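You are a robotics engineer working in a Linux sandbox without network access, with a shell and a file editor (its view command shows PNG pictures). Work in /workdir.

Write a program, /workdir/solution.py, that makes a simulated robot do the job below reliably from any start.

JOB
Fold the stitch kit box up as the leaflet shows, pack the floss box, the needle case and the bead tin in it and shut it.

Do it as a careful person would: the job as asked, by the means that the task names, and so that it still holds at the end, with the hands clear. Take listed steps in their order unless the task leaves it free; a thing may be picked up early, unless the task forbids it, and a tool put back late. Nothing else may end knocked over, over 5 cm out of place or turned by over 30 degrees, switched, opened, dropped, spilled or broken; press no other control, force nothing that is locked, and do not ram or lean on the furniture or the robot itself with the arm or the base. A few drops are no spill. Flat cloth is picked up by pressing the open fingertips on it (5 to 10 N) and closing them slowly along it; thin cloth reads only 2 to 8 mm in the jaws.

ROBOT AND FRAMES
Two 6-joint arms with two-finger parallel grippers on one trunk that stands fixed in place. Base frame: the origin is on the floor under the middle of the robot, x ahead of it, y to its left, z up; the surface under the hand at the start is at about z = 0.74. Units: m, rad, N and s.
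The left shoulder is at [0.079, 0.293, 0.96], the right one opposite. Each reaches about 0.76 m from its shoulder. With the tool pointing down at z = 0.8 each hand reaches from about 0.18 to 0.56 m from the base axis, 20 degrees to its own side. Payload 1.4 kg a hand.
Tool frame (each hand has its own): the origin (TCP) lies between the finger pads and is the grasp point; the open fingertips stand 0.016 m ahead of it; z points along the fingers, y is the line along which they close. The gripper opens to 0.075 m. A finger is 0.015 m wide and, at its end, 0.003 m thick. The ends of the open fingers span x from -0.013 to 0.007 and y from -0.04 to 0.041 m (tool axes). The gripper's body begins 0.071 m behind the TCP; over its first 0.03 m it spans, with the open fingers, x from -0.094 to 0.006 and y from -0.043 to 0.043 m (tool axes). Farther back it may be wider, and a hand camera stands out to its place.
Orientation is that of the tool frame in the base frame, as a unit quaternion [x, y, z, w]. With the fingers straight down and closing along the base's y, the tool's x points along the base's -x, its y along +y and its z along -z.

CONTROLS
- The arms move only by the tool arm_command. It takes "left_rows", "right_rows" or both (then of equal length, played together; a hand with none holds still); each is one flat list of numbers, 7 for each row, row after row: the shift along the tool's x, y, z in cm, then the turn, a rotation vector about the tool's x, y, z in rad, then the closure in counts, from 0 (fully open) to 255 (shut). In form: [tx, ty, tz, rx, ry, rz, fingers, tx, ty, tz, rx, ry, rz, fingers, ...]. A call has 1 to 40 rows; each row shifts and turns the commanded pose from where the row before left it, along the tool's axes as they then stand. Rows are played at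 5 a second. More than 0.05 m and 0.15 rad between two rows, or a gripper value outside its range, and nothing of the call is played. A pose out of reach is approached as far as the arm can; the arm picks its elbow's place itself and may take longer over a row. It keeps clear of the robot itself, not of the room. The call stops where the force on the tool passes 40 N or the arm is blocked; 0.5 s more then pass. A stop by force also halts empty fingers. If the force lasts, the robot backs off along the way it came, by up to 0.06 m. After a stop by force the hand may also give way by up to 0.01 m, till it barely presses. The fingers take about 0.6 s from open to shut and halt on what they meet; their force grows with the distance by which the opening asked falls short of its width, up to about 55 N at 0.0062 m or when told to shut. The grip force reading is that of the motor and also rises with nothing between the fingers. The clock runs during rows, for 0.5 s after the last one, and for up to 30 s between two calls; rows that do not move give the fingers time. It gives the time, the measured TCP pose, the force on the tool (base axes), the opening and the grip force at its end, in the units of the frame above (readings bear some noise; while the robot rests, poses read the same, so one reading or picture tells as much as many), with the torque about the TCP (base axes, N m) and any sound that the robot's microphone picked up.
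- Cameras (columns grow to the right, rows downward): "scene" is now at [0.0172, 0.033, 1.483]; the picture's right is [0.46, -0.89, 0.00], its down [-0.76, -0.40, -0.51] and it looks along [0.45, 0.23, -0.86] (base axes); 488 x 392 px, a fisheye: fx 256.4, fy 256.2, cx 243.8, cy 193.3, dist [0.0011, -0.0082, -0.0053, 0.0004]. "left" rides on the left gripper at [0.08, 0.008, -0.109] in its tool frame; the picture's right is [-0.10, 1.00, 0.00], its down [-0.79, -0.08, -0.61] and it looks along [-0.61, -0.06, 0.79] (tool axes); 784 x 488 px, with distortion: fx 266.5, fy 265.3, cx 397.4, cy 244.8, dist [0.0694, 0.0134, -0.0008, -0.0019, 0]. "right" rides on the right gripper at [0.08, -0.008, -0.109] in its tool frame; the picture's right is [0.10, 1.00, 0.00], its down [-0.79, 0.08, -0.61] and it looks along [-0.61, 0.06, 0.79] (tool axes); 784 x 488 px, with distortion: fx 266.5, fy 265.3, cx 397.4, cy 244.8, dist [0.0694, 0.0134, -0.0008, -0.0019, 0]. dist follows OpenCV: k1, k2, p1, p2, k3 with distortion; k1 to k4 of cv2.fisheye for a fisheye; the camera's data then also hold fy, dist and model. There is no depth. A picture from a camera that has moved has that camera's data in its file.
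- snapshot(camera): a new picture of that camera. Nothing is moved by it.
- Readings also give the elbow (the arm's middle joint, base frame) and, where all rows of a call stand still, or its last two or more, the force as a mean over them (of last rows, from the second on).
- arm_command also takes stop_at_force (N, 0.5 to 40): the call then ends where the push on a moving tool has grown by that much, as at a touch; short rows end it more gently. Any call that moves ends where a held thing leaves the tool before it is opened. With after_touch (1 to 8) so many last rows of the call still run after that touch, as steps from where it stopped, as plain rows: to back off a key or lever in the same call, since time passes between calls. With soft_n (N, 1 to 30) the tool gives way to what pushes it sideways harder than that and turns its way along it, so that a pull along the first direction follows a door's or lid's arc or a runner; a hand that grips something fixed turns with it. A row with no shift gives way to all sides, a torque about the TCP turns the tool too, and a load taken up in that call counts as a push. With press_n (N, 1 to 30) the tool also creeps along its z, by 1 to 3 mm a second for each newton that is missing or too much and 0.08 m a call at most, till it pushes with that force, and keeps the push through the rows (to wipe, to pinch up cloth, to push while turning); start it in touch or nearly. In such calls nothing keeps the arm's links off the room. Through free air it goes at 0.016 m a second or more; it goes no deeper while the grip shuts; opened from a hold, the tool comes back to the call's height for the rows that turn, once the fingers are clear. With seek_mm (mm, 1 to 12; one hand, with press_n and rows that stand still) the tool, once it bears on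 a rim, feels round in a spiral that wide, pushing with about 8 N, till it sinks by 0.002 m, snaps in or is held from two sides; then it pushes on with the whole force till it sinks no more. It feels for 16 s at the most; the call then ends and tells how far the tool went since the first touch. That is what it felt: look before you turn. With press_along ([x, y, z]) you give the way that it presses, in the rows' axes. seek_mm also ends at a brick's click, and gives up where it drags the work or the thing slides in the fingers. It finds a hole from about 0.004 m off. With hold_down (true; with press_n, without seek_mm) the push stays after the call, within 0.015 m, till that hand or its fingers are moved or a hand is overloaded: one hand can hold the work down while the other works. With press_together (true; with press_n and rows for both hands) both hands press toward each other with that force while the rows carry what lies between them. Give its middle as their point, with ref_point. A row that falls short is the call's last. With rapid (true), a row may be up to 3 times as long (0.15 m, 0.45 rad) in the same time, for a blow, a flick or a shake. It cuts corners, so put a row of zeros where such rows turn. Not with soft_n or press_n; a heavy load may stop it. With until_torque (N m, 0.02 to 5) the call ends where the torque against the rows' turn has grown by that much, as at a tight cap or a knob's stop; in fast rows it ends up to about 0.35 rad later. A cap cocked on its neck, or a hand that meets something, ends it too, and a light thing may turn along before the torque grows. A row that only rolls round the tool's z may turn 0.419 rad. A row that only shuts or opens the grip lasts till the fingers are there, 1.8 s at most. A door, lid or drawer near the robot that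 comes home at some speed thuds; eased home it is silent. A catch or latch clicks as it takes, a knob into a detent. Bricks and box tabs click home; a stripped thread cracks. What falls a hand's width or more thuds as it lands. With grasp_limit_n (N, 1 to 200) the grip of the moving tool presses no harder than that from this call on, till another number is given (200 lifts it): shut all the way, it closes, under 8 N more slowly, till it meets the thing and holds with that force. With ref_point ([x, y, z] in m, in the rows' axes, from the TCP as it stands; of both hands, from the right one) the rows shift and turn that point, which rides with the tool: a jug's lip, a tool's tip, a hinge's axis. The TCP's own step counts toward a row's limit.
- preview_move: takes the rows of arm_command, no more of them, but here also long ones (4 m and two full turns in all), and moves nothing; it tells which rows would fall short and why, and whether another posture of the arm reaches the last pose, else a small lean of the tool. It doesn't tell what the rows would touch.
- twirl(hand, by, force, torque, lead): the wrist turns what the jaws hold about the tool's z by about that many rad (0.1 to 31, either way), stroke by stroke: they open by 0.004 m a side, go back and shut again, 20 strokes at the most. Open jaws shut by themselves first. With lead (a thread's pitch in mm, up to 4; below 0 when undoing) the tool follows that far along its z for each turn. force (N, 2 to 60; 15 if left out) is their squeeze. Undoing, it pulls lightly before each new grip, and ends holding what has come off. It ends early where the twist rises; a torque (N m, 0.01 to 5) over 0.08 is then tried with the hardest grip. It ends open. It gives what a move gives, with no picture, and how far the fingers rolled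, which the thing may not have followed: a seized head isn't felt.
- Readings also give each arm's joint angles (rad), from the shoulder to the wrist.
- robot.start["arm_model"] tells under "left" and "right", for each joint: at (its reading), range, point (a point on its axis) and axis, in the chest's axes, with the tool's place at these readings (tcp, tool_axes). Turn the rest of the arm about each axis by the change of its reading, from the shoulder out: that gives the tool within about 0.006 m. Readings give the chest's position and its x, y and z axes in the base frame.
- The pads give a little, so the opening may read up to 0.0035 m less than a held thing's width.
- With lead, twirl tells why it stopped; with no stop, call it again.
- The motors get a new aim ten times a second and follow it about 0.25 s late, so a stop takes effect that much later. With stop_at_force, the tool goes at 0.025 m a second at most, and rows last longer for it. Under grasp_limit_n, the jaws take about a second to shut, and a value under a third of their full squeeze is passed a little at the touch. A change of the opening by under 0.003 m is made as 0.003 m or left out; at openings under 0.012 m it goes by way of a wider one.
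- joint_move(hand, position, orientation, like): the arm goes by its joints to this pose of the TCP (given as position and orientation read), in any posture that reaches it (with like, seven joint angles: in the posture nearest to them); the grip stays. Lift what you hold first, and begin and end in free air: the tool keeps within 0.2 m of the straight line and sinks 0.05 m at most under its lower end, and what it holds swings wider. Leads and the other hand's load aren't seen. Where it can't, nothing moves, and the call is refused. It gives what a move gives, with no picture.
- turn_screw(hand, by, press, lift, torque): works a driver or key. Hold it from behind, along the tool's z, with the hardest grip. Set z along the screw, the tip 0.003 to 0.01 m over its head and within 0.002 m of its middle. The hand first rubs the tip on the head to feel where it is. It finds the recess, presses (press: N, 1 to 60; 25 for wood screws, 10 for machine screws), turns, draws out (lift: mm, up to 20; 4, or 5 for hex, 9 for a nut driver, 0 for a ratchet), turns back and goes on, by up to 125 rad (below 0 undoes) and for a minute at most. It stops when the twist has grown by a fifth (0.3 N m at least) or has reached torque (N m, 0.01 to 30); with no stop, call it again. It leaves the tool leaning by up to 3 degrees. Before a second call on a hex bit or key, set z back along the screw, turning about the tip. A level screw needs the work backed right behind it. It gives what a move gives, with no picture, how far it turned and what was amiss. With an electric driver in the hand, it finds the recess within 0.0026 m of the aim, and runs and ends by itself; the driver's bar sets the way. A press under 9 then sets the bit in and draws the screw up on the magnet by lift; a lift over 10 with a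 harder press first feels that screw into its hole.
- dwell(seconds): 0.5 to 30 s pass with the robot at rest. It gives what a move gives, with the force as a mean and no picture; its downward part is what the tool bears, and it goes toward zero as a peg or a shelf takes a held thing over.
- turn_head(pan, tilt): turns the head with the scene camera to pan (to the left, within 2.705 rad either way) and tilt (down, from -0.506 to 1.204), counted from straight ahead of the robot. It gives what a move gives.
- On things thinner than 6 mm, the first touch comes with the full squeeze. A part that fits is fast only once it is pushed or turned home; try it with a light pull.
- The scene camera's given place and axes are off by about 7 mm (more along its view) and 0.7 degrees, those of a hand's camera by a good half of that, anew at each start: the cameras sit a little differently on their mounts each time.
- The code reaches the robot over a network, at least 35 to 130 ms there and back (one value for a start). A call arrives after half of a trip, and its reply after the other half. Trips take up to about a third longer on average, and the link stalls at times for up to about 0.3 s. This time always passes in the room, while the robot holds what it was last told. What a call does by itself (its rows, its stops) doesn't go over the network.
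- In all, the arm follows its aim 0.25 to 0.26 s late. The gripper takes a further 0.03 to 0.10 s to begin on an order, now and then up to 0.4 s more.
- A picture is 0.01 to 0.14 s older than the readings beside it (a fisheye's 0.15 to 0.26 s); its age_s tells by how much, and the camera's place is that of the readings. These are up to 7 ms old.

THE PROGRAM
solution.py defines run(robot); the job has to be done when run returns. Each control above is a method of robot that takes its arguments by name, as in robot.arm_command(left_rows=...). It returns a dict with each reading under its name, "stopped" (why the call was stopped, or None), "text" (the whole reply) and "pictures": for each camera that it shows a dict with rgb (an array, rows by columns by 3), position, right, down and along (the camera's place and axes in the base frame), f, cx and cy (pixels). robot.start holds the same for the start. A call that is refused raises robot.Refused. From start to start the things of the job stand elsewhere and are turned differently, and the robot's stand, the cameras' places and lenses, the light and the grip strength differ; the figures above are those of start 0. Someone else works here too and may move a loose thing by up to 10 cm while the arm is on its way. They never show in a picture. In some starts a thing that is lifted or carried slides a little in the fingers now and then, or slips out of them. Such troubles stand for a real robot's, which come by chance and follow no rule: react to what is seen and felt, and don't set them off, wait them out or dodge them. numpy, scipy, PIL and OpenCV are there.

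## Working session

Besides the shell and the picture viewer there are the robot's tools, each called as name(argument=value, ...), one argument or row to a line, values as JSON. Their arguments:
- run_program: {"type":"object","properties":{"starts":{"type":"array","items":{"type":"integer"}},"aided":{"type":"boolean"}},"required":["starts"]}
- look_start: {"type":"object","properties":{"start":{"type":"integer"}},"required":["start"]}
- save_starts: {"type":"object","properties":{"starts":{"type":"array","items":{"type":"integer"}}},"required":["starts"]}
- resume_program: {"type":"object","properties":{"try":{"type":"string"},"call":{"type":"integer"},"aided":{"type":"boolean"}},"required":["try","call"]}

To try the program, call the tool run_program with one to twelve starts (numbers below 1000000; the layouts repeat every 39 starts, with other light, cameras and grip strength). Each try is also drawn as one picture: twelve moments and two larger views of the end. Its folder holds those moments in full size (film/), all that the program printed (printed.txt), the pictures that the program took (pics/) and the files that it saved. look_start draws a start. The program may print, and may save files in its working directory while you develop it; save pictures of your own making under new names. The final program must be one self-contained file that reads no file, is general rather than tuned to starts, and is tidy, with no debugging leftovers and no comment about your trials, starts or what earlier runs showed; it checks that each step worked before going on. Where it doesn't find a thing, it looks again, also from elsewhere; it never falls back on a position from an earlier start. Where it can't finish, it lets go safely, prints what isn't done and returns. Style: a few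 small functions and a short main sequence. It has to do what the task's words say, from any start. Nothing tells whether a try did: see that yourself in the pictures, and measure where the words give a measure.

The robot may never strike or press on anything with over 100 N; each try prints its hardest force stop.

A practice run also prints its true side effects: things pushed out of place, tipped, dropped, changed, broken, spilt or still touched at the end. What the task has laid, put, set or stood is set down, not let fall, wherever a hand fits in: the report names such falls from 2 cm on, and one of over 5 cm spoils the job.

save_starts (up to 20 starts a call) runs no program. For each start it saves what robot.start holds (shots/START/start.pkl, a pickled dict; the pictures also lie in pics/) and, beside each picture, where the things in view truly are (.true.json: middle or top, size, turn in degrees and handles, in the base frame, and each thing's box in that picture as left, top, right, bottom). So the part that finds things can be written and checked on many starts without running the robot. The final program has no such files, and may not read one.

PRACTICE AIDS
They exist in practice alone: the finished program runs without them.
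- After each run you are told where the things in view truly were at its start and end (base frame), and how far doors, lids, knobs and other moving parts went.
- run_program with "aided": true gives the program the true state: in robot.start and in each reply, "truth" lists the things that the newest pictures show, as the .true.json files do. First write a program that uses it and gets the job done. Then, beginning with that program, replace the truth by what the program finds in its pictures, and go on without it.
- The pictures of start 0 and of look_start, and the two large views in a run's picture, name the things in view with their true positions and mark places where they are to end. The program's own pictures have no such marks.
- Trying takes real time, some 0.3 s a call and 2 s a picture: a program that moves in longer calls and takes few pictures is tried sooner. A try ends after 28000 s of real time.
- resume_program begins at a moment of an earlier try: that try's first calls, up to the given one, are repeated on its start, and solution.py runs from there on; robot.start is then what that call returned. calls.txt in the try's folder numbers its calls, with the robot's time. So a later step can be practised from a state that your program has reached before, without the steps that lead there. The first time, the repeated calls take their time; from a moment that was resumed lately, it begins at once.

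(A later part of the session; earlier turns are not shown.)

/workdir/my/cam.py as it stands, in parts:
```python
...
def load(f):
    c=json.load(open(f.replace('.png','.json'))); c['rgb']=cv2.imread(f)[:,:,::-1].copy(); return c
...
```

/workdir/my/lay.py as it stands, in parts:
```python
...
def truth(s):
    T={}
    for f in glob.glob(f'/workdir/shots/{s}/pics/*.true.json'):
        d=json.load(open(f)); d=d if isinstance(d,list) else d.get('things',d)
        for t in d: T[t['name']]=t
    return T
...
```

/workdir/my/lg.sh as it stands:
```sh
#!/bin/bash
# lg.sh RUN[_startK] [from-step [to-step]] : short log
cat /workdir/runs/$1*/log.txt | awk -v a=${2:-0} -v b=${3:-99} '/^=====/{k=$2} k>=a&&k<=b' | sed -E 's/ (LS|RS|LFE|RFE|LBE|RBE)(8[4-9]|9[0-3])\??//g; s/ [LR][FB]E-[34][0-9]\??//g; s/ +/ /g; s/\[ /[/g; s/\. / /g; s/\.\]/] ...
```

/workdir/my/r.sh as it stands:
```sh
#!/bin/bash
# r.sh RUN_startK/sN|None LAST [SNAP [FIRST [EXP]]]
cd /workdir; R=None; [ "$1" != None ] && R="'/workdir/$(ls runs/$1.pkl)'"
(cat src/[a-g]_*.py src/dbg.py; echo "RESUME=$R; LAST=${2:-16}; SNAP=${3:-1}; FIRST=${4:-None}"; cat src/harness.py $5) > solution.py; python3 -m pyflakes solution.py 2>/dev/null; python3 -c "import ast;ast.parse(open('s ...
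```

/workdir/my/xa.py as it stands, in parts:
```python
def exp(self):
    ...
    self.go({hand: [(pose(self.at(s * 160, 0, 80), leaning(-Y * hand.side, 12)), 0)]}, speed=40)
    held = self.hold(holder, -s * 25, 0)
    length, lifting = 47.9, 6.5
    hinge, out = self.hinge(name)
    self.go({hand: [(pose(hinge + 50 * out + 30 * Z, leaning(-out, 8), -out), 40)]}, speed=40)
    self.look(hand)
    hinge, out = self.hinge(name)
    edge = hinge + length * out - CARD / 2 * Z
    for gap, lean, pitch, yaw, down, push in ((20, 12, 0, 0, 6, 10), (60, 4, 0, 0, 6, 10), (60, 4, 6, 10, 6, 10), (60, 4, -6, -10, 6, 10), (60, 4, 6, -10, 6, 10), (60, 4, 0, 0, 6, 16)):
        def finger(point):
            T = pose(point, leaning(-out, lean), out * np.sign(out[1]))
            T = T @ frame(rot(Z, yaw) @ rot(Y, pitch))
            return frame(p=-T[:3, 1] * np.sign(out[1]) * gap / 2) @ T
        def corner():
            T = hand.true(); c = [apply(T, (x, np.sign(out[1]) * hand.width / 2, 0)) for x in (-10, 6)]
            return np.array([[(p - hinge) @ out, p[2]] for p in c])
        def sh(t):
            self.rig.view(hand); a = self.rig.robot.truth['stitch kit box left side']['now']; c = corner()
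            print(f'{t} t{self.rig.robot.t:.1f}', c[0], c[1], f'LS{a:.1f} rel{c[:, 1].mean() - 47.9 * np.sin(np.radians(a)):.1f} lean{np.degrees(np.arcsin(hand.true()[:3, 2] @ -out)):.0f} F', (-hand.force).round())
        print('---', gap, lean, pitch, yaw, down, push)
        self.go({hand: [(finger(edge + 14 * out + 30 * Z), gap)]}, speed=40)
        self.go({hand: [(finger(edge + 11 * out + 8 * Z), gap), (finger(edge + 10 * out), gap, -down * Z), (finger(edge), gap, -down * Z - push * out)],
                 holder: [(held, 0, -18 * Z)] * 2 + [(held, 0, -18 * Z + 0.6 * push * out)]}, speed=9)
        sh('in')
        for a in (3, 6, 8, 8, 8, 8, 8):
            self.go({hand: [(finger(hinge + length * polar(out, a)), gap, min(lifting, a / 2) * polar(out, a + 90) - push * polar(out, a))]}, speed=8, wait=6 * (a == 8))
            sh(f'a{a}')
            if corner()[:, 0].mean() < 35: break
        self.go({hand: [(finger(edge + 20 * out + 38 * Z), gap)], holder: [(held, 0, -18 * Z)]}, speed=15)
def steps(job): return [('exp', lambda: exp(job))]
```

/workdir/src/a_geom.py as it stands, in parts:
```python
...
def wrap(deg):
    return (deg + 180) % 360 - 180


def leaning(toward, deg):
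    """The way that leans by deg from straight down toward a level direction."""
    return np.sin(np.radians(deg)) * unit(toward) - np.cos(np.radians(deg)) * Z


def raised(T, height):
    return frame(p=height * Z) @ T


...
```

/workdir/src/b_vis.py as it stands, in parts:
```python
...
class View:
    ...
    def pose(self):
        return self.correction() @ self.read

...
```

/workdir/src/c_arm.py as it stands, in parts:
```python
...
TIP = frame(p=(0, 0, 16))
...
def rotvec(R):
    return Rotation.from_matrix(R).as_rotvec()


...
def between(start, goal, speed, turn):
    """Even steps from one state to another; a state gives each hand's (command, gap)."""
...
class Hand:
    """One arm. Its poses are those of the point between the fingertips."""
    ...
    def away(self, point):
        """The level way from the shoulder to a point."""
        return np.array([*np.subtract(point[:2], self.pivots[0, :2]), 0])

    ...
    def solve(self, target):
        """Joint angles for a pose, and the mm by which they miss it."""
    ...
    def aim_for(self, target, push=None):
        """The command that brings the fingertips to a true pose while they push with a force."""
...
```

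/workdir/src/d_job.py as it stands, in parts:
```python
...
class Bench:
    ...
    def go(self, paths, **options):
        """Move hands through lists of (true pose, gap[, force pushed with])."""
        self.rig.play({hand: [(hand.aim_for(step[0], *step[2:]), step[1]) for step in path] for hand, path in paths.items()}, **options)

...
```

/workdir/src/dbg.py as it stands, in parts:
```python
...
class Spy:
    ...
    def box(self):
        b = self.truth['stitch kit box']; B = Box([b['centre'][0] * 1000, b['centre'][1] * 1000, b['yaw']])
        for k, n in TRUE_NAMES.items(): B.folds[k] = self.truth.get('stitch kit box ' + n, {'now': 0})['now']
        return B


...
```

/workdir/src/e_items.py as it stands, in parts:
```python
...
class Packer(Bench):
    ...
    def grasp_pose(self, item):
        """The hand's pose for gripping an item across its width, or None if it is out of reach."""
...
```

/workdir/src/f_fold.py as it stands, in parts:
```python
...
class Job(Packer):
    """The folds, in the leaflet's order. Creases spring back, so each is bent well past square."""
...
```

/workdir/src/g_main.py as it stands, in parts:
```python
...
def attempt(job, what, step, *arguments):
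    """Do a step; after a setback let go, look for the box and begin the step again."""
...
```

resume_program(
  try="054_start29",
  call=133,
  aided=true,
)

```text
start 29: the program ran to its end; ended at 606 s after 291 calls; force stops 0; side effects: none; picture: runs/056_start29/film.png
truly, at the start (base frame, m): stitch kit box middle [0.35, 0.064, 0.741], turned -142.0 degrees; floss box middle [0.269, -0.297, 0.75], turned 59.0 degrees; stitch kit box inside top [0.351, 0.063, 0.743], turned -142.0 degrees; needle case middle [0.456, -0.246, 0.748], turned 178.0 degrees; bead tin middle [0.281, -0.165, 0.749], turned 53.0 degrees; stitch kit box right side middle [0.263, -0.004, 0.741], turned to 0.0 degrees (shut 90.0, open 0.0); stitch kit box right front ear middle [0.203, 0.073, 0.741], turned to -0.0 degrees (shut 90.0, open 0.0); stitch kit box right back ear middle [0.321, -0.079, 0.741], turned to 0.0 degrees (shut 90.0, open 0.0); stitch kit box front wall middle [0.291, 0.14, 0.741], turned to -0.0 degrees (shut 90.0, open 0.0); stitch kit box right lid wing middle [0.387, -0.147, 0.741], turned to 0.0 degrees (shut 90.0, open 0.0); stitch kit box wall top middle [0.274, 0.161, 0.741], turned to -0.0 degrees (shut 90.0, open 0.0); stitch kit box back wall middle [0.409, -0.011, 0.741], turned to -0.0 degrees (shut 90.0, open 0.0); stitch kit box inner wall middle [0.258, 0.183, 0.741], turned to 0.0 degrees (shut 90.0, open 0.0); stitch kit box left side middle [0.437, 0.132, 0.741], turned to 0.0 degrees (shut 90.0, open 0.0); stitch kit box left front ear middle [0.377, 0.209, 0.741], turned to -0.0 degrees (shut 90.0, open 0.0); stitch kit box lid middle [0.465, -0.083, 0.741], turned to 0.0 degrees (shut 90.0, open 0.0)
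truly, at the end (base frame, m): stitch kit box middle [0.307, 0.275, 0.741], turned 101.0 degrees; floss box middle [0.332, -0.375, 0.75], turned -15.0 degrees; stitch kit box inside top [0.305, 0.274, 0.743], turned 101.0 degrees; needle case middle [0.509, -0.369, 0.748], turned 172.0 degrees; bead tin middle [0.421, -0.445, 0.749], turned 0.0 degrees; stitch kit box left side middle [0.328, 0.166, 0.742], turned to 0.0 degrees (shut 90.0, open 0.0); stitch kit box left back ear middle [0.234, 0.148, 0.742], turned to 0.6 degrees (shut 90.0, open 0.0); stitch kit box left front ear middle [0.423, 0.185, 0.742], turned to 0.3 degrees (shut 90.0, open 0.0); stitch kit box back wall middle [0.213, 0.256, 0.742], turned to 0.2 degrees (shut 90.0, open 0.0); stitch kit box left lid wing middle [0.14, 0.14, 0.741], turned to 0.3 degrees (shut 90.0, open 0.0); stitch kit box front wall middle [0.401, 0.293, 0.742], turned to 0.1 degrees (shut 90.0, open 0.0); stitch kit box right side middle [0.286, 0.383, 0.742], turned to 0.3 degrees (shut 90.0, open 0.0); stitch kit box wall top middle [0.428, 0.298, 0.742], turned to -0.1 degrees (shut 90.0, open 0.0); stitch kit box right front ear middle [0.381, 0.402, 0.742], turned to 0.4 degrees (shut 90.0, open 0.0); stitch kit box lid middle [0.124, 0.239, 0.741], turned to -0.4 degrees (shut 90.0, open 0.0); stitch kit box inner wall middle [0.454, 0.303, 0.742], turned to -0.0 degrees (shut 90.0, open 0.0)
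truly, parts that move: stitch kit box right side turns from 90 (shut) to 0 (open) degrees: 0 at the start, 0 to 0.4 on the way, 0.3 at the end; stitch kit box right front ear turns from 90 (shut) to 0 (open) degrees: -0 at the start, -0 to 0.4 on the way, 0.4 at the end; stitch kit box right back ear turns from 90 (shut) to 0 (open) degrees: 0 at the start, 0 to 0.3 on the way, 0.2 at the end; stitch kit box front wall turns from 90 (shut) to 0 (open) degrees: -0 at the start, -0 to 0.2 on the way, 0.1 at the end; stitch kit box right lid wing turns from 90 (shut) to 0 (open) degrees: 0 at the start, 0 to 0.2 on the way, 0.2 at the end; stitch kit box wall top turns from 90 (shut) to 0 (open) degrees: -0 at the start, -0.1 to -0 on the way, -0.1 at the end; stitch kit box back wall turns from 90 (shut) to 0 (open) degrees: -0 at the start, -0 to 0.2 on the way, 0.2 at the end; stitch kit box inner wall turns from 90 (shut) to 0 (open) degrees: 0 at the start, 0 to 0 on the way, -0 at the end
```

```bash
cd /workdir; my/lg.sh 056
```

```text
===== 0 exp
136 look n97 [378.4 13.1 94.5] l[-2 1 4 -3 -1 1] | box[378 11 1] 94 FL-1?
139 look n68 [377.7 12 94.8] r[2 6 -1 0 -3 -1] | box[378 11 1] 94 FL-1?
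--- 20 12 0 0 6 10
in t268.5 [43.8 0.8] [43.9 0.7] LS-0.0 rel0.7 lean14 F [4 12 -5]
a3 t270.0 [43.2 4.1] [43.2 3.9] LS3.4 rel1.2 lean14 F [-2 11 5]
a6 t270.9 [42.6 7.4] [42.6 7.4] LS7.3 rel1.3 lean14 F [-2 10 1]
a8 t273.0 [42.3 10.6] [42.4 10.5] LS11.3 rel1.1 lean14 F [-1 11 2]
a8 t275.2 [42.2 10.6] [42.3 10.5] LS11.4 rel1.0 lean14 F [-1 11 2]
a8 t277.4 [42.2 10.7] [42.3 10.6] LS11.4 rel1.1 lean14 F [-2 11 2]
a8 t279.5 [42.1 10.7] [42.2 10.6] LS11.5 rel1.1 lean14 F [-2 11 2]
a8 t281.6 [42.1 10.8] [42.2 10.7] LS11.6 rel1.1 lean14 F [-2 11 3]
--- 60 4 0 0 6 10
in t288.2 [44.6 0.3] [44.6 0.4] LS-0.0 rel0.3 lean5 F [-4 7 -4]
a3 t289.6 [43.8 1.8] [43.8 1.9] LS1.6 rel0.5 lean5 F [-2 10 2]
a6 t290.5 [43.6 7.6] [43.6 7.6] LS8.5 rel0.5 lean6 F [-3 10 2]
a8 t292.6 [43.4 9.1] [43.4 9.1] LS10.5 rel0.4 lean6 F [-4 9 2]
a8 t294.8 [43.4 9.1] [43.4 9.1] LS10.6 rel0.3 lean6 F [-3 9 3]
a8 t296.9 [43.3 9.2] [43.3 9.2] LS10.6 rel0.4 lean6 F [-3 9 2]
a8 t299.0 [43.3 9.2] [43.3 9.2] LS10.7 rel0.3 lean6 F [-4 9 2]
a8 t301.1 [43.3 9.2] [43.3 9.2] LS10.7 rel0.3 lean6 F [-3 11 1]
--- 60 4 6 10 6 10
in t307.6 [46.3 1 ] [43.8 2.7] LS-0.0 rel1.9 lean7 F [-1 10 -7]
a3 t309.1 [45.9 3.1] [43.4 4.8] LS1.9 rel2.4 lean6 F [-5 8 2]
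a6 t310.0 [14.9 8.3] [12.7 10.5] LS0.0 rel9.4 lean12 F [2 2 2]
--- 60 4 -6 -10 6 10
in t317.1 [44.2 -0 ] [46.7 -1.8] LS0.0 rel-0.9 lean7 F [2 12 -4]
a3 t318.6 [-10.1 13.7] [-7.1 10.8] LS0.0 rel12.2 lean16 F [5 2 -0]
--- 60 4 6 -10 6 10
in t325.3 [43.6 0.8] [46.3 2 ] LS0.0 rel1.4 lean5 F [2 12 -6]
a3 t326.8 [43.6 2.4] [46.4 3.7] LS1.2 rel2.1 lean4 F [-1 10 2]
a6 t327.7 [43 6.2] [45.7 7.5] LS5.3 rel2.4 lean4 F [-9 9 5]
a8 t329.8 [42.9 9.8] [45.6 11.2] LS10.3 rel1.9 lean4 F [-4 10 2]
a8 t331.9 [42.8 9.8] [45.6 11.2] LS10.3 rel1.9 lean4 F [-3 11 2]
a8 t334.0 [42.7 9.8] [45.5 11.2] LS10.4 rel1.9 lean4 F [-3 11 3]
a8 t336.1 [42.7 9.9] [45.5 11.3] LS10.4 rel2.0 lean4 F [-4 11 2]
a8 t338.2 [42.7 9.9] [45.5 11.3] LS10.5 rel1.9 lean4 F [-4 10 2]
--- 60 4 0 0 6 16
in t345.5 [42 0.2] [42.1 0.2] LS0.0 rel0.2 lean7 F [3 18 -5]
 >>211 right hand out of reach, approached as far as the arm can: row 3 (row 3: the arm would meet the other arm; short by 0.008 m and 0.0 rad)
a3 t346.8 [42.2 1.1] [42.3 1.1] LS0.7 rel0.5 lean6 F [1 18 1]
 >>213 right hand out of reach, approached as far as the arm can: row 1 (row 1: the arm would meet the other arm; short by 0.008 m and 0.017 rad)
 >>214 right hand out of reach, approached as far as the arm can: row 1 (row 1: the arm would meet the other arm; short by 0.014 m and 0.052 rad)
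 >>215 right hand out of reach, approached as far as the arm can: row 1 (row 1: the arm would meet the other arm; short by 0.01 m and 0.035 rad)
 >>216 right hand out of reach, approached as far as the arm can: row 1 (row 1: the arm would meet the other arm; short by 0.011 m and 0.035 rad)
 >>217 right hand out of reach, approached as far as the arm can: row 1 (row 1: the arm would meet the other arm; short by 0.011 m and 0.035 rad)
 >>218 right hand out of reach, approached as far as the arm can: row 1 (row 1: the arm would meet the other arm; short by 0.011 m and 0.035 rad)
 >>219 right hand out of reach, approached as far as the arm can: row 1 (row 1: the arm would meet the other arm; short by 0.011 m and 0.035 rad)
 >>220 right hand out of reach, approached as far as the arm can: row 1 (row 1: the arm would meet the other arm; short by 0.011 m and 0.035 rad)
Setback (exp): a hand cannot get there
224 look n333 [372.3 75.1 98.4] share 0.77 | box[371 73 2] 98 FL-1?
227 look n95 [372 74.4 98.1] l[-1 1 4 -2 -2 1] | box[371 73 2] 98 FL-1?
230 look n105 [372.6 72.5 98.5] r[1 6 0 1 -3 -1] | box[371 73 1] 98 FL-1?
--- 20 12 0 0 6 10
in t375.0 [-89 45.8] [-88.3 44 ] LS0.9 rel44.2 lean39 F [0 0 -0]
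a3 t376.5 [-91.7 71.4] [-91.1 69.4] LS0.9 rel69.6 lean41 F [1 -0 2]
--- 60 4 0 0 6 10
 >>238 right hand out of reach, approached as far as the arm can: row 11 (row 11: the arm would meet the other arm; short by 0.008 m and 0.017 rad)
in t384.6 [-23 4.3] [-22.6 3.2] LS0.9 rel3.0 lean17 F [4 3 -3]
a3 t386.1 [-28.8 16.1] [-28.4 15 ] LS0.9 rel14.8 lean18 F [-4 -3 2]
--- 60 4 6 10 6 10
in t393.2 [45.6 2.9] [43.1 4.7] LS0.9 rel3.1 lean6 F [-5 9 -5]
a3 t394.7 [45.3 3.3] [42.8 5.1] LS1.0 rel3.4 lean6 F [-7 9 0]
a6 t395.6 [44.9 6 ] [42.4 7.9] LS4.1 rel3.5 lean6 F [-1 13 2]
a8 t397.8 [44.7 9.6] [42.2 11.4] LS8.8 rel3.2 lean6 F [-4 12 1]
a8 t399.9 [44.6 9.7] [42.2 11.5] LS8.9 rel3.2 lean6 F [-2 12 1]
a8 t402.0 [44.6 9.8] [42.2 11.6] LS9.0 rel3.2 lean6 F [-3 12 2]
a8 t404.1 [44.5 9.8] [42.1 11.6] LS9.1 rel3.2 lean6 F [-3 12 2]
a8 t406.2 [44.4 9.9] [42 11.7] LS9.1 rel3.3 lean6 F [-3 12 2]
--- 60 4 -6 -10 6 10
in t413.6 [43.9 1.4] [46.4 -0.6] LS0.0 rel0.4 lean6 F [-1 12 -6]
a3 t415.1 [5.3 7.2] [8.1 4.6] LS0.0 rel5.9 lean12 F [0 2 3]
--- 60 4 6 -10 6 10
in t421.7 [43 2.7] [45.7 4.1] LS-0.0 rel3.4 lean4 F [-7 8 -7]
a3 t423.3 [42.5 4.2] [45.2 5.6] LS2.6 rel2.7 lean4 F [8 19 -1]
a6 t424.2 [42.5 5.5] [45.2 6.9] LS2.7 rel3.9 lean4 F [-2 13 2]
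a8 t426.3 [42.4 8.9] [45.1 10.3] LS7.0 rel3.8 lean4 F [-4 12 3]
a8 t428.4 [42.3 9 ] [45 10.4] LS7.1 rel3.8 lean4 F [-3 11 0]
a8 t430.5 [42.3 9 ] [45 10.4] LS7.2 rel3.7 lean4 F [-4 11 2]
a8 t432.6 [42.2 9.1] [44.9 10.5] LS7.3 rel3.7 lean4 F [-3 12 2]
a8 t434.7 [42.2 9.2] [44.9 10.6] LS7.3 rel3.8 lean4 F [-4 12 2]
--- 60 4 0 0 6 16
in t442.4 [41.2 1.7] [41.2 1.6] LS-0.0 rel1.6 lean6 F [2 22 -8]
 >>289 right hand out of reach, approached as far as the arm can: row 2 (row 2: the arm would meet the other arm; short by 0.006 m and 0.0 rad)
 >>290 right hand out of reach, approached as far as the arm can: row 1 (row 1: the arm would meet the other arm; short by 0.014 m and 0.052 rad)
 >>291 right hand out of reach, approached as far as the arm can: row 1 (row 1: the arm would meet the other arm; short by 0.014 m and 0.052 rad)
 >>292 right hand out of reach, approached as far as the arm can: row 1 (row 1: the arm would meet the other arm; short by 0.014 m and 0.052 rad)
 >>293 right hand out of reach, approached as far as the arm can: row 1 (row 1: the arm would meet the other arm; short by 0.014 m and 0.052 rad)
 >>294 right hand out of reach, approached as far as the arm can: row 1 (row 1: the arm would meet the other arm; short by 0.013 m and 0.052 rad)
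 >>295 right hand out of reach, approached as far as the arm can: row 1 (row 1: the arm would meet the other arm; short by 0.014 m and 0.052 rad)
 >>296 right hand out of reach, approached as far as the arm can: row 1 (row 1: the arm would meet the other arm; short by 0.014 m and 0.052 rad)
Setback (exp): a hand cannot get there
 >>298 right hand out of reach, approached as far as the arm can: row 5 (row 5: the arm would meet the other arm; short by 0.005 m and 0.017 rad)
301 look n290 [350.8 168.9 103.4] share 0.75 | box[350 167 2] 103 FL-1? LS1
304 look n99 [350.9 167.8 103.1] l[-1 2 3 -2 -2 1] | box[350 167 2] 103 FL-1? LS1
307 look n106 [351.7 164.4 103.5] r[0 8 -1 1 -3 -1] | box[350 167 1] 103 FL-1? LS1
--- 20 12 0 0 6 10
in t471.9 [-44.4 20.8] [-43.4 19.1] LS0.0 rel20.0 lean28 F [4 5 -1]
a3 t473.6 [-53.8 52.4] [-52.7 50.4] LS0.0 rel51.4 lean32 F [-7 -7 1]
--- 60 4 0 0 6 10
in t480.5 [-37.3 10.7] [-36.9 9.5] LS0.0 rel10.1 lean19 F [6 11 -0]
a3 t482.2 [-54.3 41.9] [-53.6 40 ] LS0.0 rel40.9 lean23 F [-6 -6 1]
--- 60 4 6 10 6 10
 >>321 right hand out of reach, approached as far as the arm can: row 7 (row 7: the arm can't take that pose from this posture; short by 0.008 m and 0.017 rad)
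in t490.8 [16.5 1 ] [14 2.1] LS-0.0 rel1.6 lean11 F [-4 3 -8]
a3 t492.4 [-22.9 24.4] [-24.8 25.6] LS0.1 rel24.9 lean18 F [2 2 -2]
--- 60 4 -6 -10 6 10
in t500.1 [43.1 0.7] [45.7 -0.7] LS-0.0 rel0.0 lean5 F [1 14 -8]
a3 t501.8 [42.6 1.6] [45.2 0.1] LS0.1 rel0.8 lean5 F [-6 6 -0]
a6 t502.7 [42.4 3.9] [45 2.4] LS0.9 rel2.4 lean5 F [-6 6 2]
a8 t504.9 [-33.7 23.8] [-30.7 20.5] LS0.0 rel22.2 lean19 F [-1 -2 1]
--- 60 4 6 -10 6 10
 >>338 right hand out of reach, approached as far as the arm can: row 17 (row 17: the arm can't take that pose from this posture; short by 0.009 m and 0.017 rad)
in t512.2 [33.7 20.8] [36.5 20.2] LS-0.0 rel20.5 lean6 F [-5 8 -14]
 >>340 right hand out of reach, approached as far as the arm can: row 6 (row 6: the arm can't take that pose from this posture; short by 0.008 m and 0.017 rad)
 >>341 right hand out of reach, approached as far as the arm can: row 4 (row 4: the arm would meet the other arm; short by 0.003 m and 0.017 rad)
 >>342 right hand out of reach, approached as far as the arm can: row 1 (row 1: the arm would meet the other arm; short by 0.013 m and 0.035 rad)
 >>343 right hand out of reach, approached as far as the arm can: row 1 (row 1: the arm would meet the other arm; short by 0.009 m and 0.035 rad)
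 >>344 right hand out of reach, approached as far as the arm can: row 1 (row 1: the arm would meet the other arm; short by 0.01 m and 0.035 rad)
 >>345 right hand out of reach, approached as far as the arm can: row 1 (row 1: the arm would meet the other arm; short by 0.01 m and 0.035 rad)
 >>346 right hand out of reach, approached as far as the arm can: row 1 (row 1: the arm would meet the other arm; short by 0.01 m and 0.035 rad)
 >>347 right hand out of reach, approached as far as the arm can: row 1 (row 1: the arm would meet the other arm; short by 0.01 m and 0.035 rad)
Setback (exp): a hand cannot get there
 >>349 right hand out of reach, approached as far as the arm can: row 3 (row 3: the arm would meet the other arm; short by 0.017 m and 0.052 rad)
 >>350 right hand out of reach, approached as far as the arm can: row 17 (row 17: the arm can't take that pose from this posture; short by 0.01 m and 0.0 rad)
 >>351 right hand out of reach, approached as far as the arm can: row 1 (row 1: the arm can't take that pose from this posture; short by 0.008 m and 0.0 rad)
 >>352 right hand out of reach, approached as far as the arm can: row 1 (row 1: the arm can't take that pose from this posture; short by 0.012 m and 0.0 rad)
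 >>353 right hand out of reach, approached as far as the arm can: row 1 (row 1: the arm can't take that pose from this posture; short by 0.009 m and 0.0 rad)
 >>354 right hand out of reach, approached as far as the arm can: row 1 (row 1: the arm can't take that pose from this posture; short by 0.012 m and 0.035 rad)
356 look n217 [309.8 276.8 100.9] share 0.63 | box[307 275 2] 101 FL-1?
359 look n94 [308 275.8 100.7] l[1 2 2 -1 -3 1] | box[307 275 2] 101 FL-1?
362 look n8 [309.2 275.2 101 ] r[-1 6 -2 1 -1 0] m0.08 | box[307 275 1] 101 FL-1?
--- 20 12 0 0 6 10
in t548.2 [46.8 1.1] [46.8 1.3] LS-0.0 rel1.2 lean12 F [-3 11 -7]
a3 t550.1 [45.8 3 ] [45.8 3.2] LS1.1 rel2.2 lean13 F [2 15 -1]
a6 t551.3 [45.3 7.7] [45.3 7.9] LS6.7 rel2.2 lean13 F [4 18 1]
a8 t553.4 [44.3 11.3] [44.3 11.5] LS10.4 rel2.7 lean13 F [-3 11 2]
a8 t555.5 [44.2 11.4] [44.2 11.6] LS10.5 rel2.7 lean13 F [-2 12 2]
a8 t557.6 [44.2 11.5] [44.2 11.7] LS10.6 rel2.7 lean13 F [-3 12 2]
a8 t559.8 [44.1 11.6] [44.1 11.8] LS10.7 rel2.8 lean13 F [-3 12 1]
a8 t561.9 [44.1 11.7] [44.1 11.8] LS10.8 rel2.8 lean13 F [-2 11 2]
--- 60 4 0 0 6 10
 >>381 right hand out of reach, approached as far as the arm can: row 2 (row 2: the arm can't take that pose from this posture; short by 0.016 m and 0.07 rad)
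 >>382 right hand out of reach, approached as far as the arm can: row 1 (row 1: the arm can't take that pose from this posture; short by 0.004 m and 0.017 rad)
 >>383 right hand out of reach, approached as far as the arm can: row 1 (row 1: the arm can't take that pose from this posture; short by 0.01 m and 0.052 rad)
 >>384 right hand out of reach, approached as far as the arm can: row 1 (row 1: the arm can't take that pose from this posture; short by 0.009 m and 0.017 rad)
 >>385 right hand out of reach, approached as far as the arm can: row 1 (row 1: the arm can't take that pose from this posture; short by 0.01 m and 0.035 rad)
 >>386 right hand out of reach, approached as far as the arm can: row 1 (row 1: the arm can't take that pose from this posture; short by 0.009 m and 0.017 rad)
 >>387 right hand out of reach, approached as far as the arm can: row 1 (row 1: the arm can't take that pose from this posture; short by 0.008 m and 0.017 rad)
 >>388 right hand out of reach, approached as far as the arm can: row 1 (row 1: the arm can't take that pose from this posture; short by 0.008 m and 0.017 rad)
 >>389 right hand out of reach, approached as far as the arm can: row 1 (row 1: the arm can't take that pose from this posture; short by 0.008 m and 0.017 rad)
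Setback (exp): a hand cannot get there
##### 0 call 389 t571 False box[307 275 1] 101 FL-1?
 >>391 right hand out of reach, approached as far as the arm can: row 6 (row 6: the arm can't take that pose from this posture; short by 0.02 m and 0.0 rad)
 >>392 right hand out of reach, approached as far as the arm can: row 1 (row 1: the arm can't take that pose from this posture; short by 0.007 m and 0.0 rad)
 >>393 right hand out of reach, approached as far as the arm can: row 2 (row 2: joint 4 at its end (1 is at the shoulder); short by 0.015 m and 0.017 rad)
 >>394 right hand out of reach, approached as far as the arm can: row 1 (row 1: joint 4 at its end (1 is at the shoulder); short by 0.004 m and 0.0 rad)
 >>395 right hand out of reach, approached as far as the arm can: row 1 (row 1: joint 4 at its end (1 is at the shoulder); short by 0.007 m and 0.0 rad)
 >>396 right hand out of reach, approached as far as the arm can: row 1 (row 1: joint 4 at its end (1 is at the shoulder); short by 0.007 m and 0.0 rad)
 >>397 right hand out of reach, approached as far as the arm can: row 1 (row 1: the arm can't take that pose from this posture; short by 0.006 m and 0.0 rad)
 >>398 right hand out of reach, approached as far as the arm can: row 1 (row 1: the arm can't take that pose from this posture; short by 0.008 m and 0.0 rad)
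Setback (clear): a hand cannot get there
 >>400 right hand out of reach, approached as far as the arm can: row 4 (row 4: joint 4 at its end (1 is at the shoulder); short by 0.005 m and 0.0 rad)
 >>401 right hand out of reach, approached as far as the arm can: row 2 (row 2: joint 4 at its end (1 is at the shoulder); short by 0.013 m and 0.0 rad)
 >>402 right hand out of reach, approached as far as the arm can: row 1 (row 1: joint 4 at its end (1 is at the shoulder); short by 0.004 m and 0.017 rad)
 >>403 right hand out of reach, approached as far as the arm can: row 1 (row 1: joint 4 at its end (1 is at the shoulder); short by 0.008 m and 0.0 rad)
 >>404 right hand out of reach, approached as far as the arm can: row 1 (row 1: joint 4 at its end (1 is at the shoulder); short by 0.011 m and 0.017 rad)
 >>405 right hand out of reach, approached as far as the arm can: row 1 (row 1: joint 4 at its end (1 is at the shoulder); short by 0.006 m and 0.0 rad)
 >>406 right hand out of reach, approached as far as the arm can: row 1 (row 1: joint 4 at its end (1 is at the shoulder); short by 0.009 m and 0.017 rad)
 >>407 right hand out of reach, approached as far as the arm can: row 1 (row 1: joint 4 at its end (1 is at the shoulder); short by 0.008 m and 0.017 rad)
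Setback (clear): a hand cannot get there
 >>408 left hand out of reach, approached as far as the arm can: row 6 (row 6: joint 4 at its end (1 is at the shoulder); short by 0.013 m and 0.0 rad)
 >>409 left hand out of reach, approached as far as the arm can: row 1 (row 1: joint 4 at its end (1 is at the shoulder); short by 0.013 m and 0.0 rad)
 >>410 left hand out of reach, approached as far as the arm can: row 1 (row 1: joint 4 at its end (1 is at the shoulder); short by 0.015 m and 0.0 rad)
 >>411 left hand out of reach, approached as far as the arm can: row 1 (row 1: joint 4 at its end (1 is at the shoulder); short by 0.013 m and 0.0 rad)
 >>412 left hand out of reach, approached as far as the arm can: row 1 (row 1: joint 4 at its end (1 is at the shoulder); short by 0.013 m and 0.0 rad)
 >>413 left hand out of reach, approached as far as the arm can: row 1 (row 1: joint 4 at its end (1 is at the shoulder); short by 0.013 m and 0.0 rad)
 >>414 left hand out of reach, approached as far as the arm can: row 1 (row 1: joint 4 at its end (1 is at the shoulder); short by 0.014 m and 0.0 rad)
 >>415 left hand out of reach, approached as far as the arm can: row 1 (row 1: joint 4 at its end (1 is at the shoulder); short by 0.012 m and 0.0 rad)
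Setback (clear): a hand cannot get there
 >>416 left hand out of reach, approached as far as the arm can: row 4 (row 4: joint 4 at its end (1 is at the shoulder); short by 0.015 m and 0.0 rad)
 >>417 left hand out of reach, approached as far as the arm can: row 1 (row 1: joint 4 at its end (1 is at the shoulder); short by 0.013 m and 0.0 rad)
 >>418 left hand out of reach, approached as far as the arm can: row 1 (row 1: joint 4 at its end (1 is at the shoulder); short by 0.015 m and 0.0 rad)
 >>419 left hand out of reach, approached as far as the arm can: row 1 (row 1: joint 4 at its end (1 is at the shoulder); short by 0.013 m and 0.0 rad)
 >>420 left hand out of reach, approached as far as the arm can: row 1 (row 1: joint 4 at its end (1 is at the shoulder); short by 0.013 m and 0.0 rad)
 >>421 left hand out of reach, approached as far as the arm can: row 1 (row 1: joint 4 at its end (1 is at the shoulder); short by 0.014 m and 0.0 rad)
 >>422 left hand out of reach, approached as far as the arm can: row 1 (row 1: joint 4 at its end (1 is at the shoulder); short by 0.013 m and 0.017 rad)
 >>423 left hand out of reach, approached as far as the arm can: row 1 (row 1: joint 4 at its end (1 is at the shoulder); short by 0.012 m and 0.017 rad)
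Setback (clear): a hand cannot get there
END box[307 275 1] 101 FL-1? f[332 -375 10]-15 n[509 -369 8]-8 b[421 -445 9]0
```

```bash
cd /workdir; cat > my/lg.sh <<'E'
#!/bin/bash
# lg.sh RUN[_startK] [from-step [to-step]] : short log
cat /workdir/runs/$1*/log.txt | awk -v a=${2:-0} -v b=${3:-99} '/^=====/{k=$2} /^Setback/{n++} /^=====/{n=0} k>=a&&k<=b&&(n<'${N:-2}'||/^(Setback|###|END)/)' | awk '/>>.*out of reach/{c++; if(c>1)next} !/>>/{c=0} {print}' | sed -E 's/ (LS|RS|LFE|RFE|LBE|RBE)(8[4-9]|9[0-3])\??//g; s/ [LR][FB]E-[1234][0-9]\??//g; s/ +/ /g; s/\[ /[/g; s/\. / /g; s/\.\]/]/g; s/ m0.0[0-3]//g; s/ t0//; s/ out of reach, approached as far as the arm can: row [0-9]*//; s/; the commanded pose is now the measured one//; s/ \(1 is at the shoulder\)//; s/ FL-1\??//' | cut -c1-${W:-170}
E
python3 - <<'E'
p='/workdir/my/xa.py'; s=open(p).read()
s=s.replace("((20, 12, 0, 0, 6, 10), (60, 4, 0, 0, 6, 10), (60, 4, 6, 10, 6, 10), (60, 4, -6, -10, 6, 10), (60, 4, 6, -10, 6, 10), (60, 4, 0, 0, 6, 16))","((20, 22, 0, 0, 6, 10), (20, 12, 0, 0, 6, 7), (20, 12, 0, 0, 6, 10), (20, 12, 0, 0, 6, 14), (60, 4, 0, 0, 6, 10))")
s=s.replace("for a in (3, 6, 8, 8, 8, 8, 8):","for a in (4, 6, 8, 9, 10, 11, 12, 14, 17, 20, 25, 30):").replace(", wait=6 * (a == 8))",")").replace("speed=8","speed=3")
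s=s.replace("c[0], c[1], f'LS","c.mean(0), f'LS").replace(" t{self.rig.robot.t:.1f}","")
s=s.replace("        self.go({hand: [(finger(edge + 20","        if corner()[:, 1].mean() > 15 and self.rig.robot.truth['stitch kit box left side']['now'] > 20: return\n        self.go({hand: [(finger(edge + 20")
s=s.replace("< 35: break","< 35 and a < 20: break")
s+="\ndef attempt(job, what, step):\n    try: step()\n    except Setback as e: print('Setback', e)\n    return True\n"
open(p,'w').write(s)
E
my/r.sh 054_start29/s2 0 0 0 my/xa.py
```

```text
(no output)
```

resume_program(
  try="054_start29",
  call=133,
  aided=true,
)

```text
start 29: the program ran to its end; ended at 333 s after 85 calls; force stops 0; side effects: hw box is still touched; hw box left side is still touched; picture: runs/057_start29/film.png
truly, at the start (base frame, m): stitch kit box middle [0.35, 0.064, 0.741], turned -142.0 degrees; floss box middle [0.269, -0.297, 0.75], turned 59.0 degrees; stitch kit box inside top [0.351, 0.063, 0.743], turned -142.0 degrees; needle case middle [0.456, -0.246, 0.748], turned 178.0 degrees; bead tin middle [0.281, -0.165, 0.749], turned 53.0 degrees; stitch kit box right side middle [0.263, -0.004, 0.741], turned to 0.0 degrees (shut 90.0, open 0.0); stitch kit box right front ear middle [0.203, 0.073, 0.741], turned to -0.0 degrees (shut 90.0, open 0.0); stitch kit box right back ear middle [0.321, -0.079, 0.741], turned to 0.0 degrees (shut 90.0, open 0.0); stitch kit box front wall middle [0.291, 0.14, 0.741], turned to -0.0 degrees (shut 90.0, open 0.0); stitch kit box right lid wing middle [0.387, -0.147, 0.741], turned to 0.0 degrees (shut 90.0, open 0.0); stitch kit box wall top middle [0.274, 0.161, 0.741], turned to -0.0 degrees (shut 90.0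, open 0.0); stitch kit box back wall middle [0.409, -0.011, 0.741], turned to -0.0 degrees (shut 90.0, open 0.0); stitch kit box inner wall middle [0.258, 0.183, 0.741], turned to 0.0 degrees (shut 90.0, open 0.0); stitch kit box left side middle [0.437, 0.132, 0.741], turned to 0.0 degrees (shut 90.0, open 0.0); stitch kit box left front ear middle [0.377, 0.209, 0.741], turned to -0.0 degrees (shut 90.0, open 0.0); stitch kit box lid middle [0.465, -0.083, 0.741], turned to 0.0 degrees (shut 90.0, open 0.0)
truly, at the end (base frame, m): stitch kit box middle [0.379, 0.006, 0.741], turned 94.0 degrees; floss box middle [0.332, -0.375, 0.75], turned -15.0 degrees; stitch kit box inside top [0.378, 0.006, 0.743], turned 94.0 degrees; needle case middle [0.509, -0.369, 0.748], turned 172.0 degrees; bead tin middle [0.421, -0.445, 0.749], turned 0.0 degrees; stitch kit box left side middle [0.387, -0.099, 0.756], turned to 37.6 degrees (shut 90.0, open 0.0); stitch kit box right side middle [0.371, 0.116, 0.742], turned to 0.2 degrees (shut 90.0, open 0.0); stitch kit box left back ear middle [0.292, -0.106, 0.756], turned to 0.2 degrees (shut 90.0, open 0.0); stitch kit box front wall middle [0.475, 0.013, 0.742], turned to 0.1 degrees (shut 90.0, open 0.0); stitch kit box back wall middle [0.284, -0.001, 0.741], turned to 0.1 degrees (shut 90.0, open 0.0); stitch kit box left front ear middle [0.484, -0.092, 0.756], turned to 0.1 degrees (shut 90.0, open 0.0); stitch kit box right front ear middle [0.468, 0.123, 0.742], turned to 0.0 degrees (shut 90.0, open 0.0); stitch kit box right back ear middle [0.276, 0.109, 0.742], turned to 0.2 degrees (shut 90.0, open 0.0); stitch kit box wall top middle [0.502, 0.015, 0.742], turned to -0.0 degrees (shut 90.0, open 0.0);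 stitch kit box inner wall middle [0.529, 0.017, 0.742], turned to 0.0 degrees (shut 90.0, open 0.0); stitch kit box left lid wing middle [0.198, -0.108, 0.742], turned to 0.3 degrees (shut 90.0, open 0.0)
truly, parts that move: stitch kit box right side turns from 90 (shut) to 0 (open) degrees: 0 at the start, 0 to 0.2 on the way, 0.2 at the end; stitch kit box right front ear turns from 90 (shut) to 0 (open) degrees: -0 at the start, -0 to -0 on the way, 0 at the end; stitch kit box right back ear turns from 90 (shut) to 0 (open) degrees: 0 at the start, 0 to 0.2 on the way, 0.2 at the end; stitch kit box front wall turns from 90 (shut) to 0 (open) degrees: -0 at the start, -0 to 0.2 on the way, 0.1 at the end; stitch kit box right lid wing turns from 90 (shut) to 0 (open) degrees: 0 at the start, 0 to 0 on the way, 0 at the end; stitch kit box wall top turns from 90 (shut) to 0 (open) degrees: -0 at the start, -0 to -0 on the way, -0 at the end; stitch kit box back wall turns from 90 (shut) to 0 (open) degrees: -0 at the start, -0 to 0.1 on the way, 0.1 at the end; stitch kit box inner wall turns from 90 (shut) to 0 (open) degrees: 0 at the start, 0 to 0 on the way, 0 at the end
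```

```bash
cd /workdir; my/lg.sh 057
```

```text
===== 0 exp
136 look n96 [378.5 13.3 94.4] l[-2 1 4 -3 -1 1] | box[378 11 1] 94
139 look n67 [377.9 12 94.8] r[2 6 -1 0 -3 -1] | box[378 11 1] 94
--- 20 22 0 0 6 10
in [43.2 1.4] LS0.0 rel1.4 lean23 F [2 10 -7]
a4 [42.4 6.6] LS5.1 rel2.3 lean23 F [-0 10 2]
a6 [41.8 8.8] LS7.8 rel2.3 lean24 F [-0 10 2]
a8 [41.5 11.2] LS0.0 rel11.2 lean24 F [6 10 1]
a9 [-6.5 35.7] LS0.0 rel35.7 lean34 F [1 -0 0]
--- 20 12 0 0 6 7
in [44.7 0.3] LS-0.0 rel0.3 lean14 F [4 9 -6]
a4 [44 3.8] LS3.4 rel1.0 lean13 F [-0 6 2]
a6 [43.7 7.2] LS7.2 rel1.2 lean13 F [-7 5 4]
a8 [6.4 26.1] LS0.1 rel26.0 lean21 F [-3 -2 1]
--- 20 12 0 0 6 10
in [43.4 0.6] LS-0.0 rel0.6 lean14 F [-1 11 -7]
a4 [43.2 3.8] LS3.3 rel1.1 lean14 F [-0 10 2]
a6 [42.8 7.5] LS7.8 rel1.0 lean14 F [-2 10 3]
a8 [42.2 10.6] LS11.3 rel1.2 lean14 F [-2 9 3]
a9 [42.1 11.8] LS12.8 rel1.2 lean14 F [-1 11 3]
a10 [-11.8 33.9] LS0.0 rel33.9 lean24 F [-4 -1 2]
--- 20 12 0 0 6 14
in [42.4 0.8] LS-0.0 rel0.8 lean14 F [2 16 -6]
a4 [41.7 4.4] LS3.7 rel1.3 lean14 F [-1 14 3]
a6 [41.7 7 ] LS6.9 rel1.3 lean14 F [-7 13 2]
a8 [41 10.6] LS11.1 rel1.4 lean14 F [-0 14 0]
a9 [40.8 11 ] LS11.6 rel1.4 lean14 F [-1 14 2]
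a10 [40.6 12.4] LS13.2 rel1.5 lean14 F [-2 16 2]
a11 [-26.4 30.8] LS0.1 rel30.7 lean27 F [-3 -2 4]
--- 60 4 0 0 6 10
in [49.4 0.3] LS-0.0 rel0.3 lean5 F [-5 8 -6]
a4 [49.2 3.6] LS3.9 rel0.4 lean4 F [-0 11 1]
a6 [48.7 6.3] LS7.4 rel0.1 lean5 F [5 14 1]
a8 [48.4 8.5] LS9.6 rel0.5 lean5 F [-4 10 4]
a9 [48 10.4] LS12.0 rel0.4 lean5 F [3 15 1]
a10 [47.6 13 ] LS15.7 rel0.1 lean5 F [4 14 0]
a11 [46.9 14.1] LS16.5 rel0.5 lean5 F [-2 12 1]
a12 [46.7 15.4] LS18.3 rel0.3 lean5 F [-0 12 2]
a14 [45.3 18.4] LS22.3 rel0.2 lean5 F [0 12 -0]
a17 [44.2 21.8] LS26.1 rel0.7 lean5 F [-2 12 0]
a20 [42.5 24.7] LS30.5 rel0.4 lean5 F [-0 13 0]
a25 [40.7 28.1] LS35.0 rel0.7 lean5 F [1 14 -0]
a30 [39.4 29.7] LS37.6 rel0.5 lean5 F [-2 12 -2]
##### 0 call 218 t332 True box[379 6 1] 94 LS38
```

```bash
cd /workdir; cat > my/t12.py <<'E'
import pickle,glob
for f in sorted(glob.glob('/workdir/src/[a-g]_*.py')): exec(open(f).read())
np.set_printoptions(precision=2,suppress=True)
st=pickle.load(open('/workdir/shots/5/start.pkl','rb')); h=Hand('right',st)
def rep(tag,T,F):
    A=h.aim_for(T,np.array(F,float)); I=np.linalg.inv(TIP)
    print(tag,'tip',np.linalg.norm((A-T)[:3,3]).round(),'tcp',np.linalg.norm((A@I-T@I)[:3,3]).round(),'rot',np.degrees(np.linalg.norm(rotvec(A[:3,:3]@T[:3,:3].T))).round(1),'dq',h.solve(A)[0]-h.solve(T)[0])
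    return A
p=np.array([690,23,17.]); aw=h.away(p); T=pose(p,leaning(aw,51),aw)
A=rep('far9',T,-9*Z); print(len(between({h:(raised(T,55),0)},{h:(T,0)},10,7)),len(between({h:(T,0)},{h:(A,0)},10,7)))
rep('far5',T,-5*Z)
T=pose((395,-25,24),leaning(Y,-5),Y)
P=None
for F in ((0,-4,0),(0,-10,0),(0,-16,0),(0,-16,-14)):
    A=rep(f'hook{F}',T,F)
    if P is not None: print(len(between({h:(P,0)},{h:(A,0)},5,7)))
    P=A
rep('down30',pose((388,-8,20)),(0,0,-30)); rep('down34',pose((388,-8,20)),(0,0,-34))
rep('over',pose((380,-50,18),leaning(Y,42),Y),(0,11,-19))
E
python3 my/t12.py; grep -A1 "down26" runs/*/log.txt | cut -c1-200 | head -8; grep -n "down26\|down{" old/*.py my/*.py | head
```

```text
far9 tip 135.0 tcp 130.0 rot 19.3 dq [ 0.    0.09  0.05  0.19  0.03 -0.03]
6 14
far5 tip 76.0 tcp 73.0 rot 10.7 dq [-0.    0.05  0.03  0.11  0.02 -0.02]
hook(0, -4, 0) tip 31.0 tcp 29.0 rot 6.3 dq [-0.02  0.01  0.01  0.07  0.06 -0.02]
hook(0, -10, 0) tip 76.0 tcp 72.0 rot 15.6 dq [-0.05  0.02  0.03  0.17  0.16 -0.05]
10
hook(0, -16, 0) tip 119.0 tcp 113.0 rot 25.0 dq [-0.07  0.03  0.05  0.28  0.26 -0.08]
9
hook(0, -16, -14) tip 132.0 tcp 126.0 rot 27.6 dq [-0.07  0.11  0.08  0.2   0.28 -0.07]
9
down30 tip 103.0 tcp 102.0 rot 9.7 dq [-0.    0.17  0.08 -0.12  0.09 -0.  ]
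down34 tip 117.0 tcp 115.0 rot 11.0 dq [-0.    0.2   0.09 -0.13  0.1  -0.  ]
over tip 56.0 tcp 55.0 rot 8.4 dq [ 0.05  0.09  0.03 -0.04  0.13 -0.02]
runs/042_start19/log.txt:130 down26    t235 r[ -1.9 -75.   17.2] F[  0  -1 -30] w9 | box[388.  64.   2.] -1 t1 FW89.9 WT71.1 IW109.0 LS90 LFE90 LBE-34 RS90 RFE90 RBE-40
runs/042_start19/log.txt-   >>131 stopped in row 7 (right hand): the arm was blocked; the commanded pose is now the measured one
old/e2.py:62:        j.go({R:[j.fork('front',3.5,20,0,0,(0,-f))]},speed=5,wait=1); show(j.rig,f'down{f}',R)
my/e2.py:62:        j.go({R:[j.fork('front',3.5,20,0,0,(0,-f))]},speed=5,wait=1); show(j.rig,f'down{f}',R)
```

```bash
cd /workdir; cat my/lay.py | head -20; cat > my/t13.py <<'E'
import pickle,glob,sys
for f in sorted(glob.glob('/workdir/src/[a-g]_*.py')): exec(open(f).read())
sys.path.insert(0,'/workdir/my'); import lay
class R: pass
for s in range(39):
    r=R(); r.start=pickle.load(open(f'/workdir/shots/{s}/start.pkl','rb')); j=Job(r); T=lay.truth(s); b=T['stitch kit box']; j.box.place=np.array([b['centre'][0]*1000,b['centre'][1]*1000,b['yaw']])
    if any(i.name not in T for i in j.items): print(s,'unseen'); continue
    for i in j.items: t=T[i.name]; i.place=np.array([t['centre'][0]*1000,t['centre'][1]*1000,t['yaw']])
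    for i in j.items:
        if j.grasp_pose(i) is None:
            a=j.right.away(i.place); print(s,i.name,i.place.round(),'R',np.linalg.norm(a).round(),'L',np.linalg.norm(j.left.away(i.place)).round(),'long axis vs radial',round(wrap(2*(i.place[2]-np.degrees(np.arctan2(a[1],a[0]))))/2), 'box',j.box.place.round())
E
python3 my/t13.py
```

```text
import json,glob,numpy as np,pickle
EDGE=dict(zip(range(39),[190,230,228,226,212,328,266,192,230,194,314,282,224,184,220,274,226,228,234,180,232,188,272,232,276,230,226,318,184,202,226,280,228,226,228,222,272,290,222]))
def truth(s):
    T={}
    for f in glob.glob(f'/workdir/shots/{s}/pics/*.true.json'):
        d=json.load(open(f)); d=d if isinstance(d,list) else d.get('things',d)
        for t in d: T[t['name']]=t
    return T
if __name__=='__main__':
  for s in range(39):
    T=truth(s); b=T['stitch kit box']; c=np.array(b['centre'][:2]); a=np.radians(b['yaw']); R=np.array([[np.cos(a),-np.sin(a)],[np.sin(a),np.cos(a)]])
    o=f"{s:2d} e{EDGE[s]} box{(c*1000).round().astype(int)} {b['yaw']:5.0f} "
    for n in('floss box','needle case','bead tin','leaflet'):
        if n in T:
            p=np.array(T[n]['centre'][:2]); o+=f" {n[:1]}{(p*1000).round().astype(int)}"+(f"uv{((p-c)@R*1000).round().astype(int)}" if n!='leaflet' else f"{T[n].get('yaw',0):.0f}")
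    print(o)
2 floss box [550. -66. 106.] R 543.0 L 612.0 long axis vs radial 80 box [344.  82.   1.]
5 needle case [690.  23.  82.] R 708.0 L 688.0 long axis vs radial 55 box [474. 173.  39.]
7 floss box [ 633. -119.  128.] R 601.0 L 710.0 long axis vs radial -70 box [418. 210.   6.]
10 needle case [658.   4. 132.] R 671.0 L 667.0 long axis vs radial -75 box [488. 161.  20.]
24 floss box [ 625. -120.  -82.] R 593.0 L 704.0 long axis vs radial 80 box [443. 183.  43.]
27 floss box [590. -75. 110.] R 576.0 L 649.0 long axis vs radial 87 box [454. 148.   4.]
34 floss box [624. -72. 100.] R 608.0 L 676.0 long axis vs radial 78 box [414. 286.  -1.]
```

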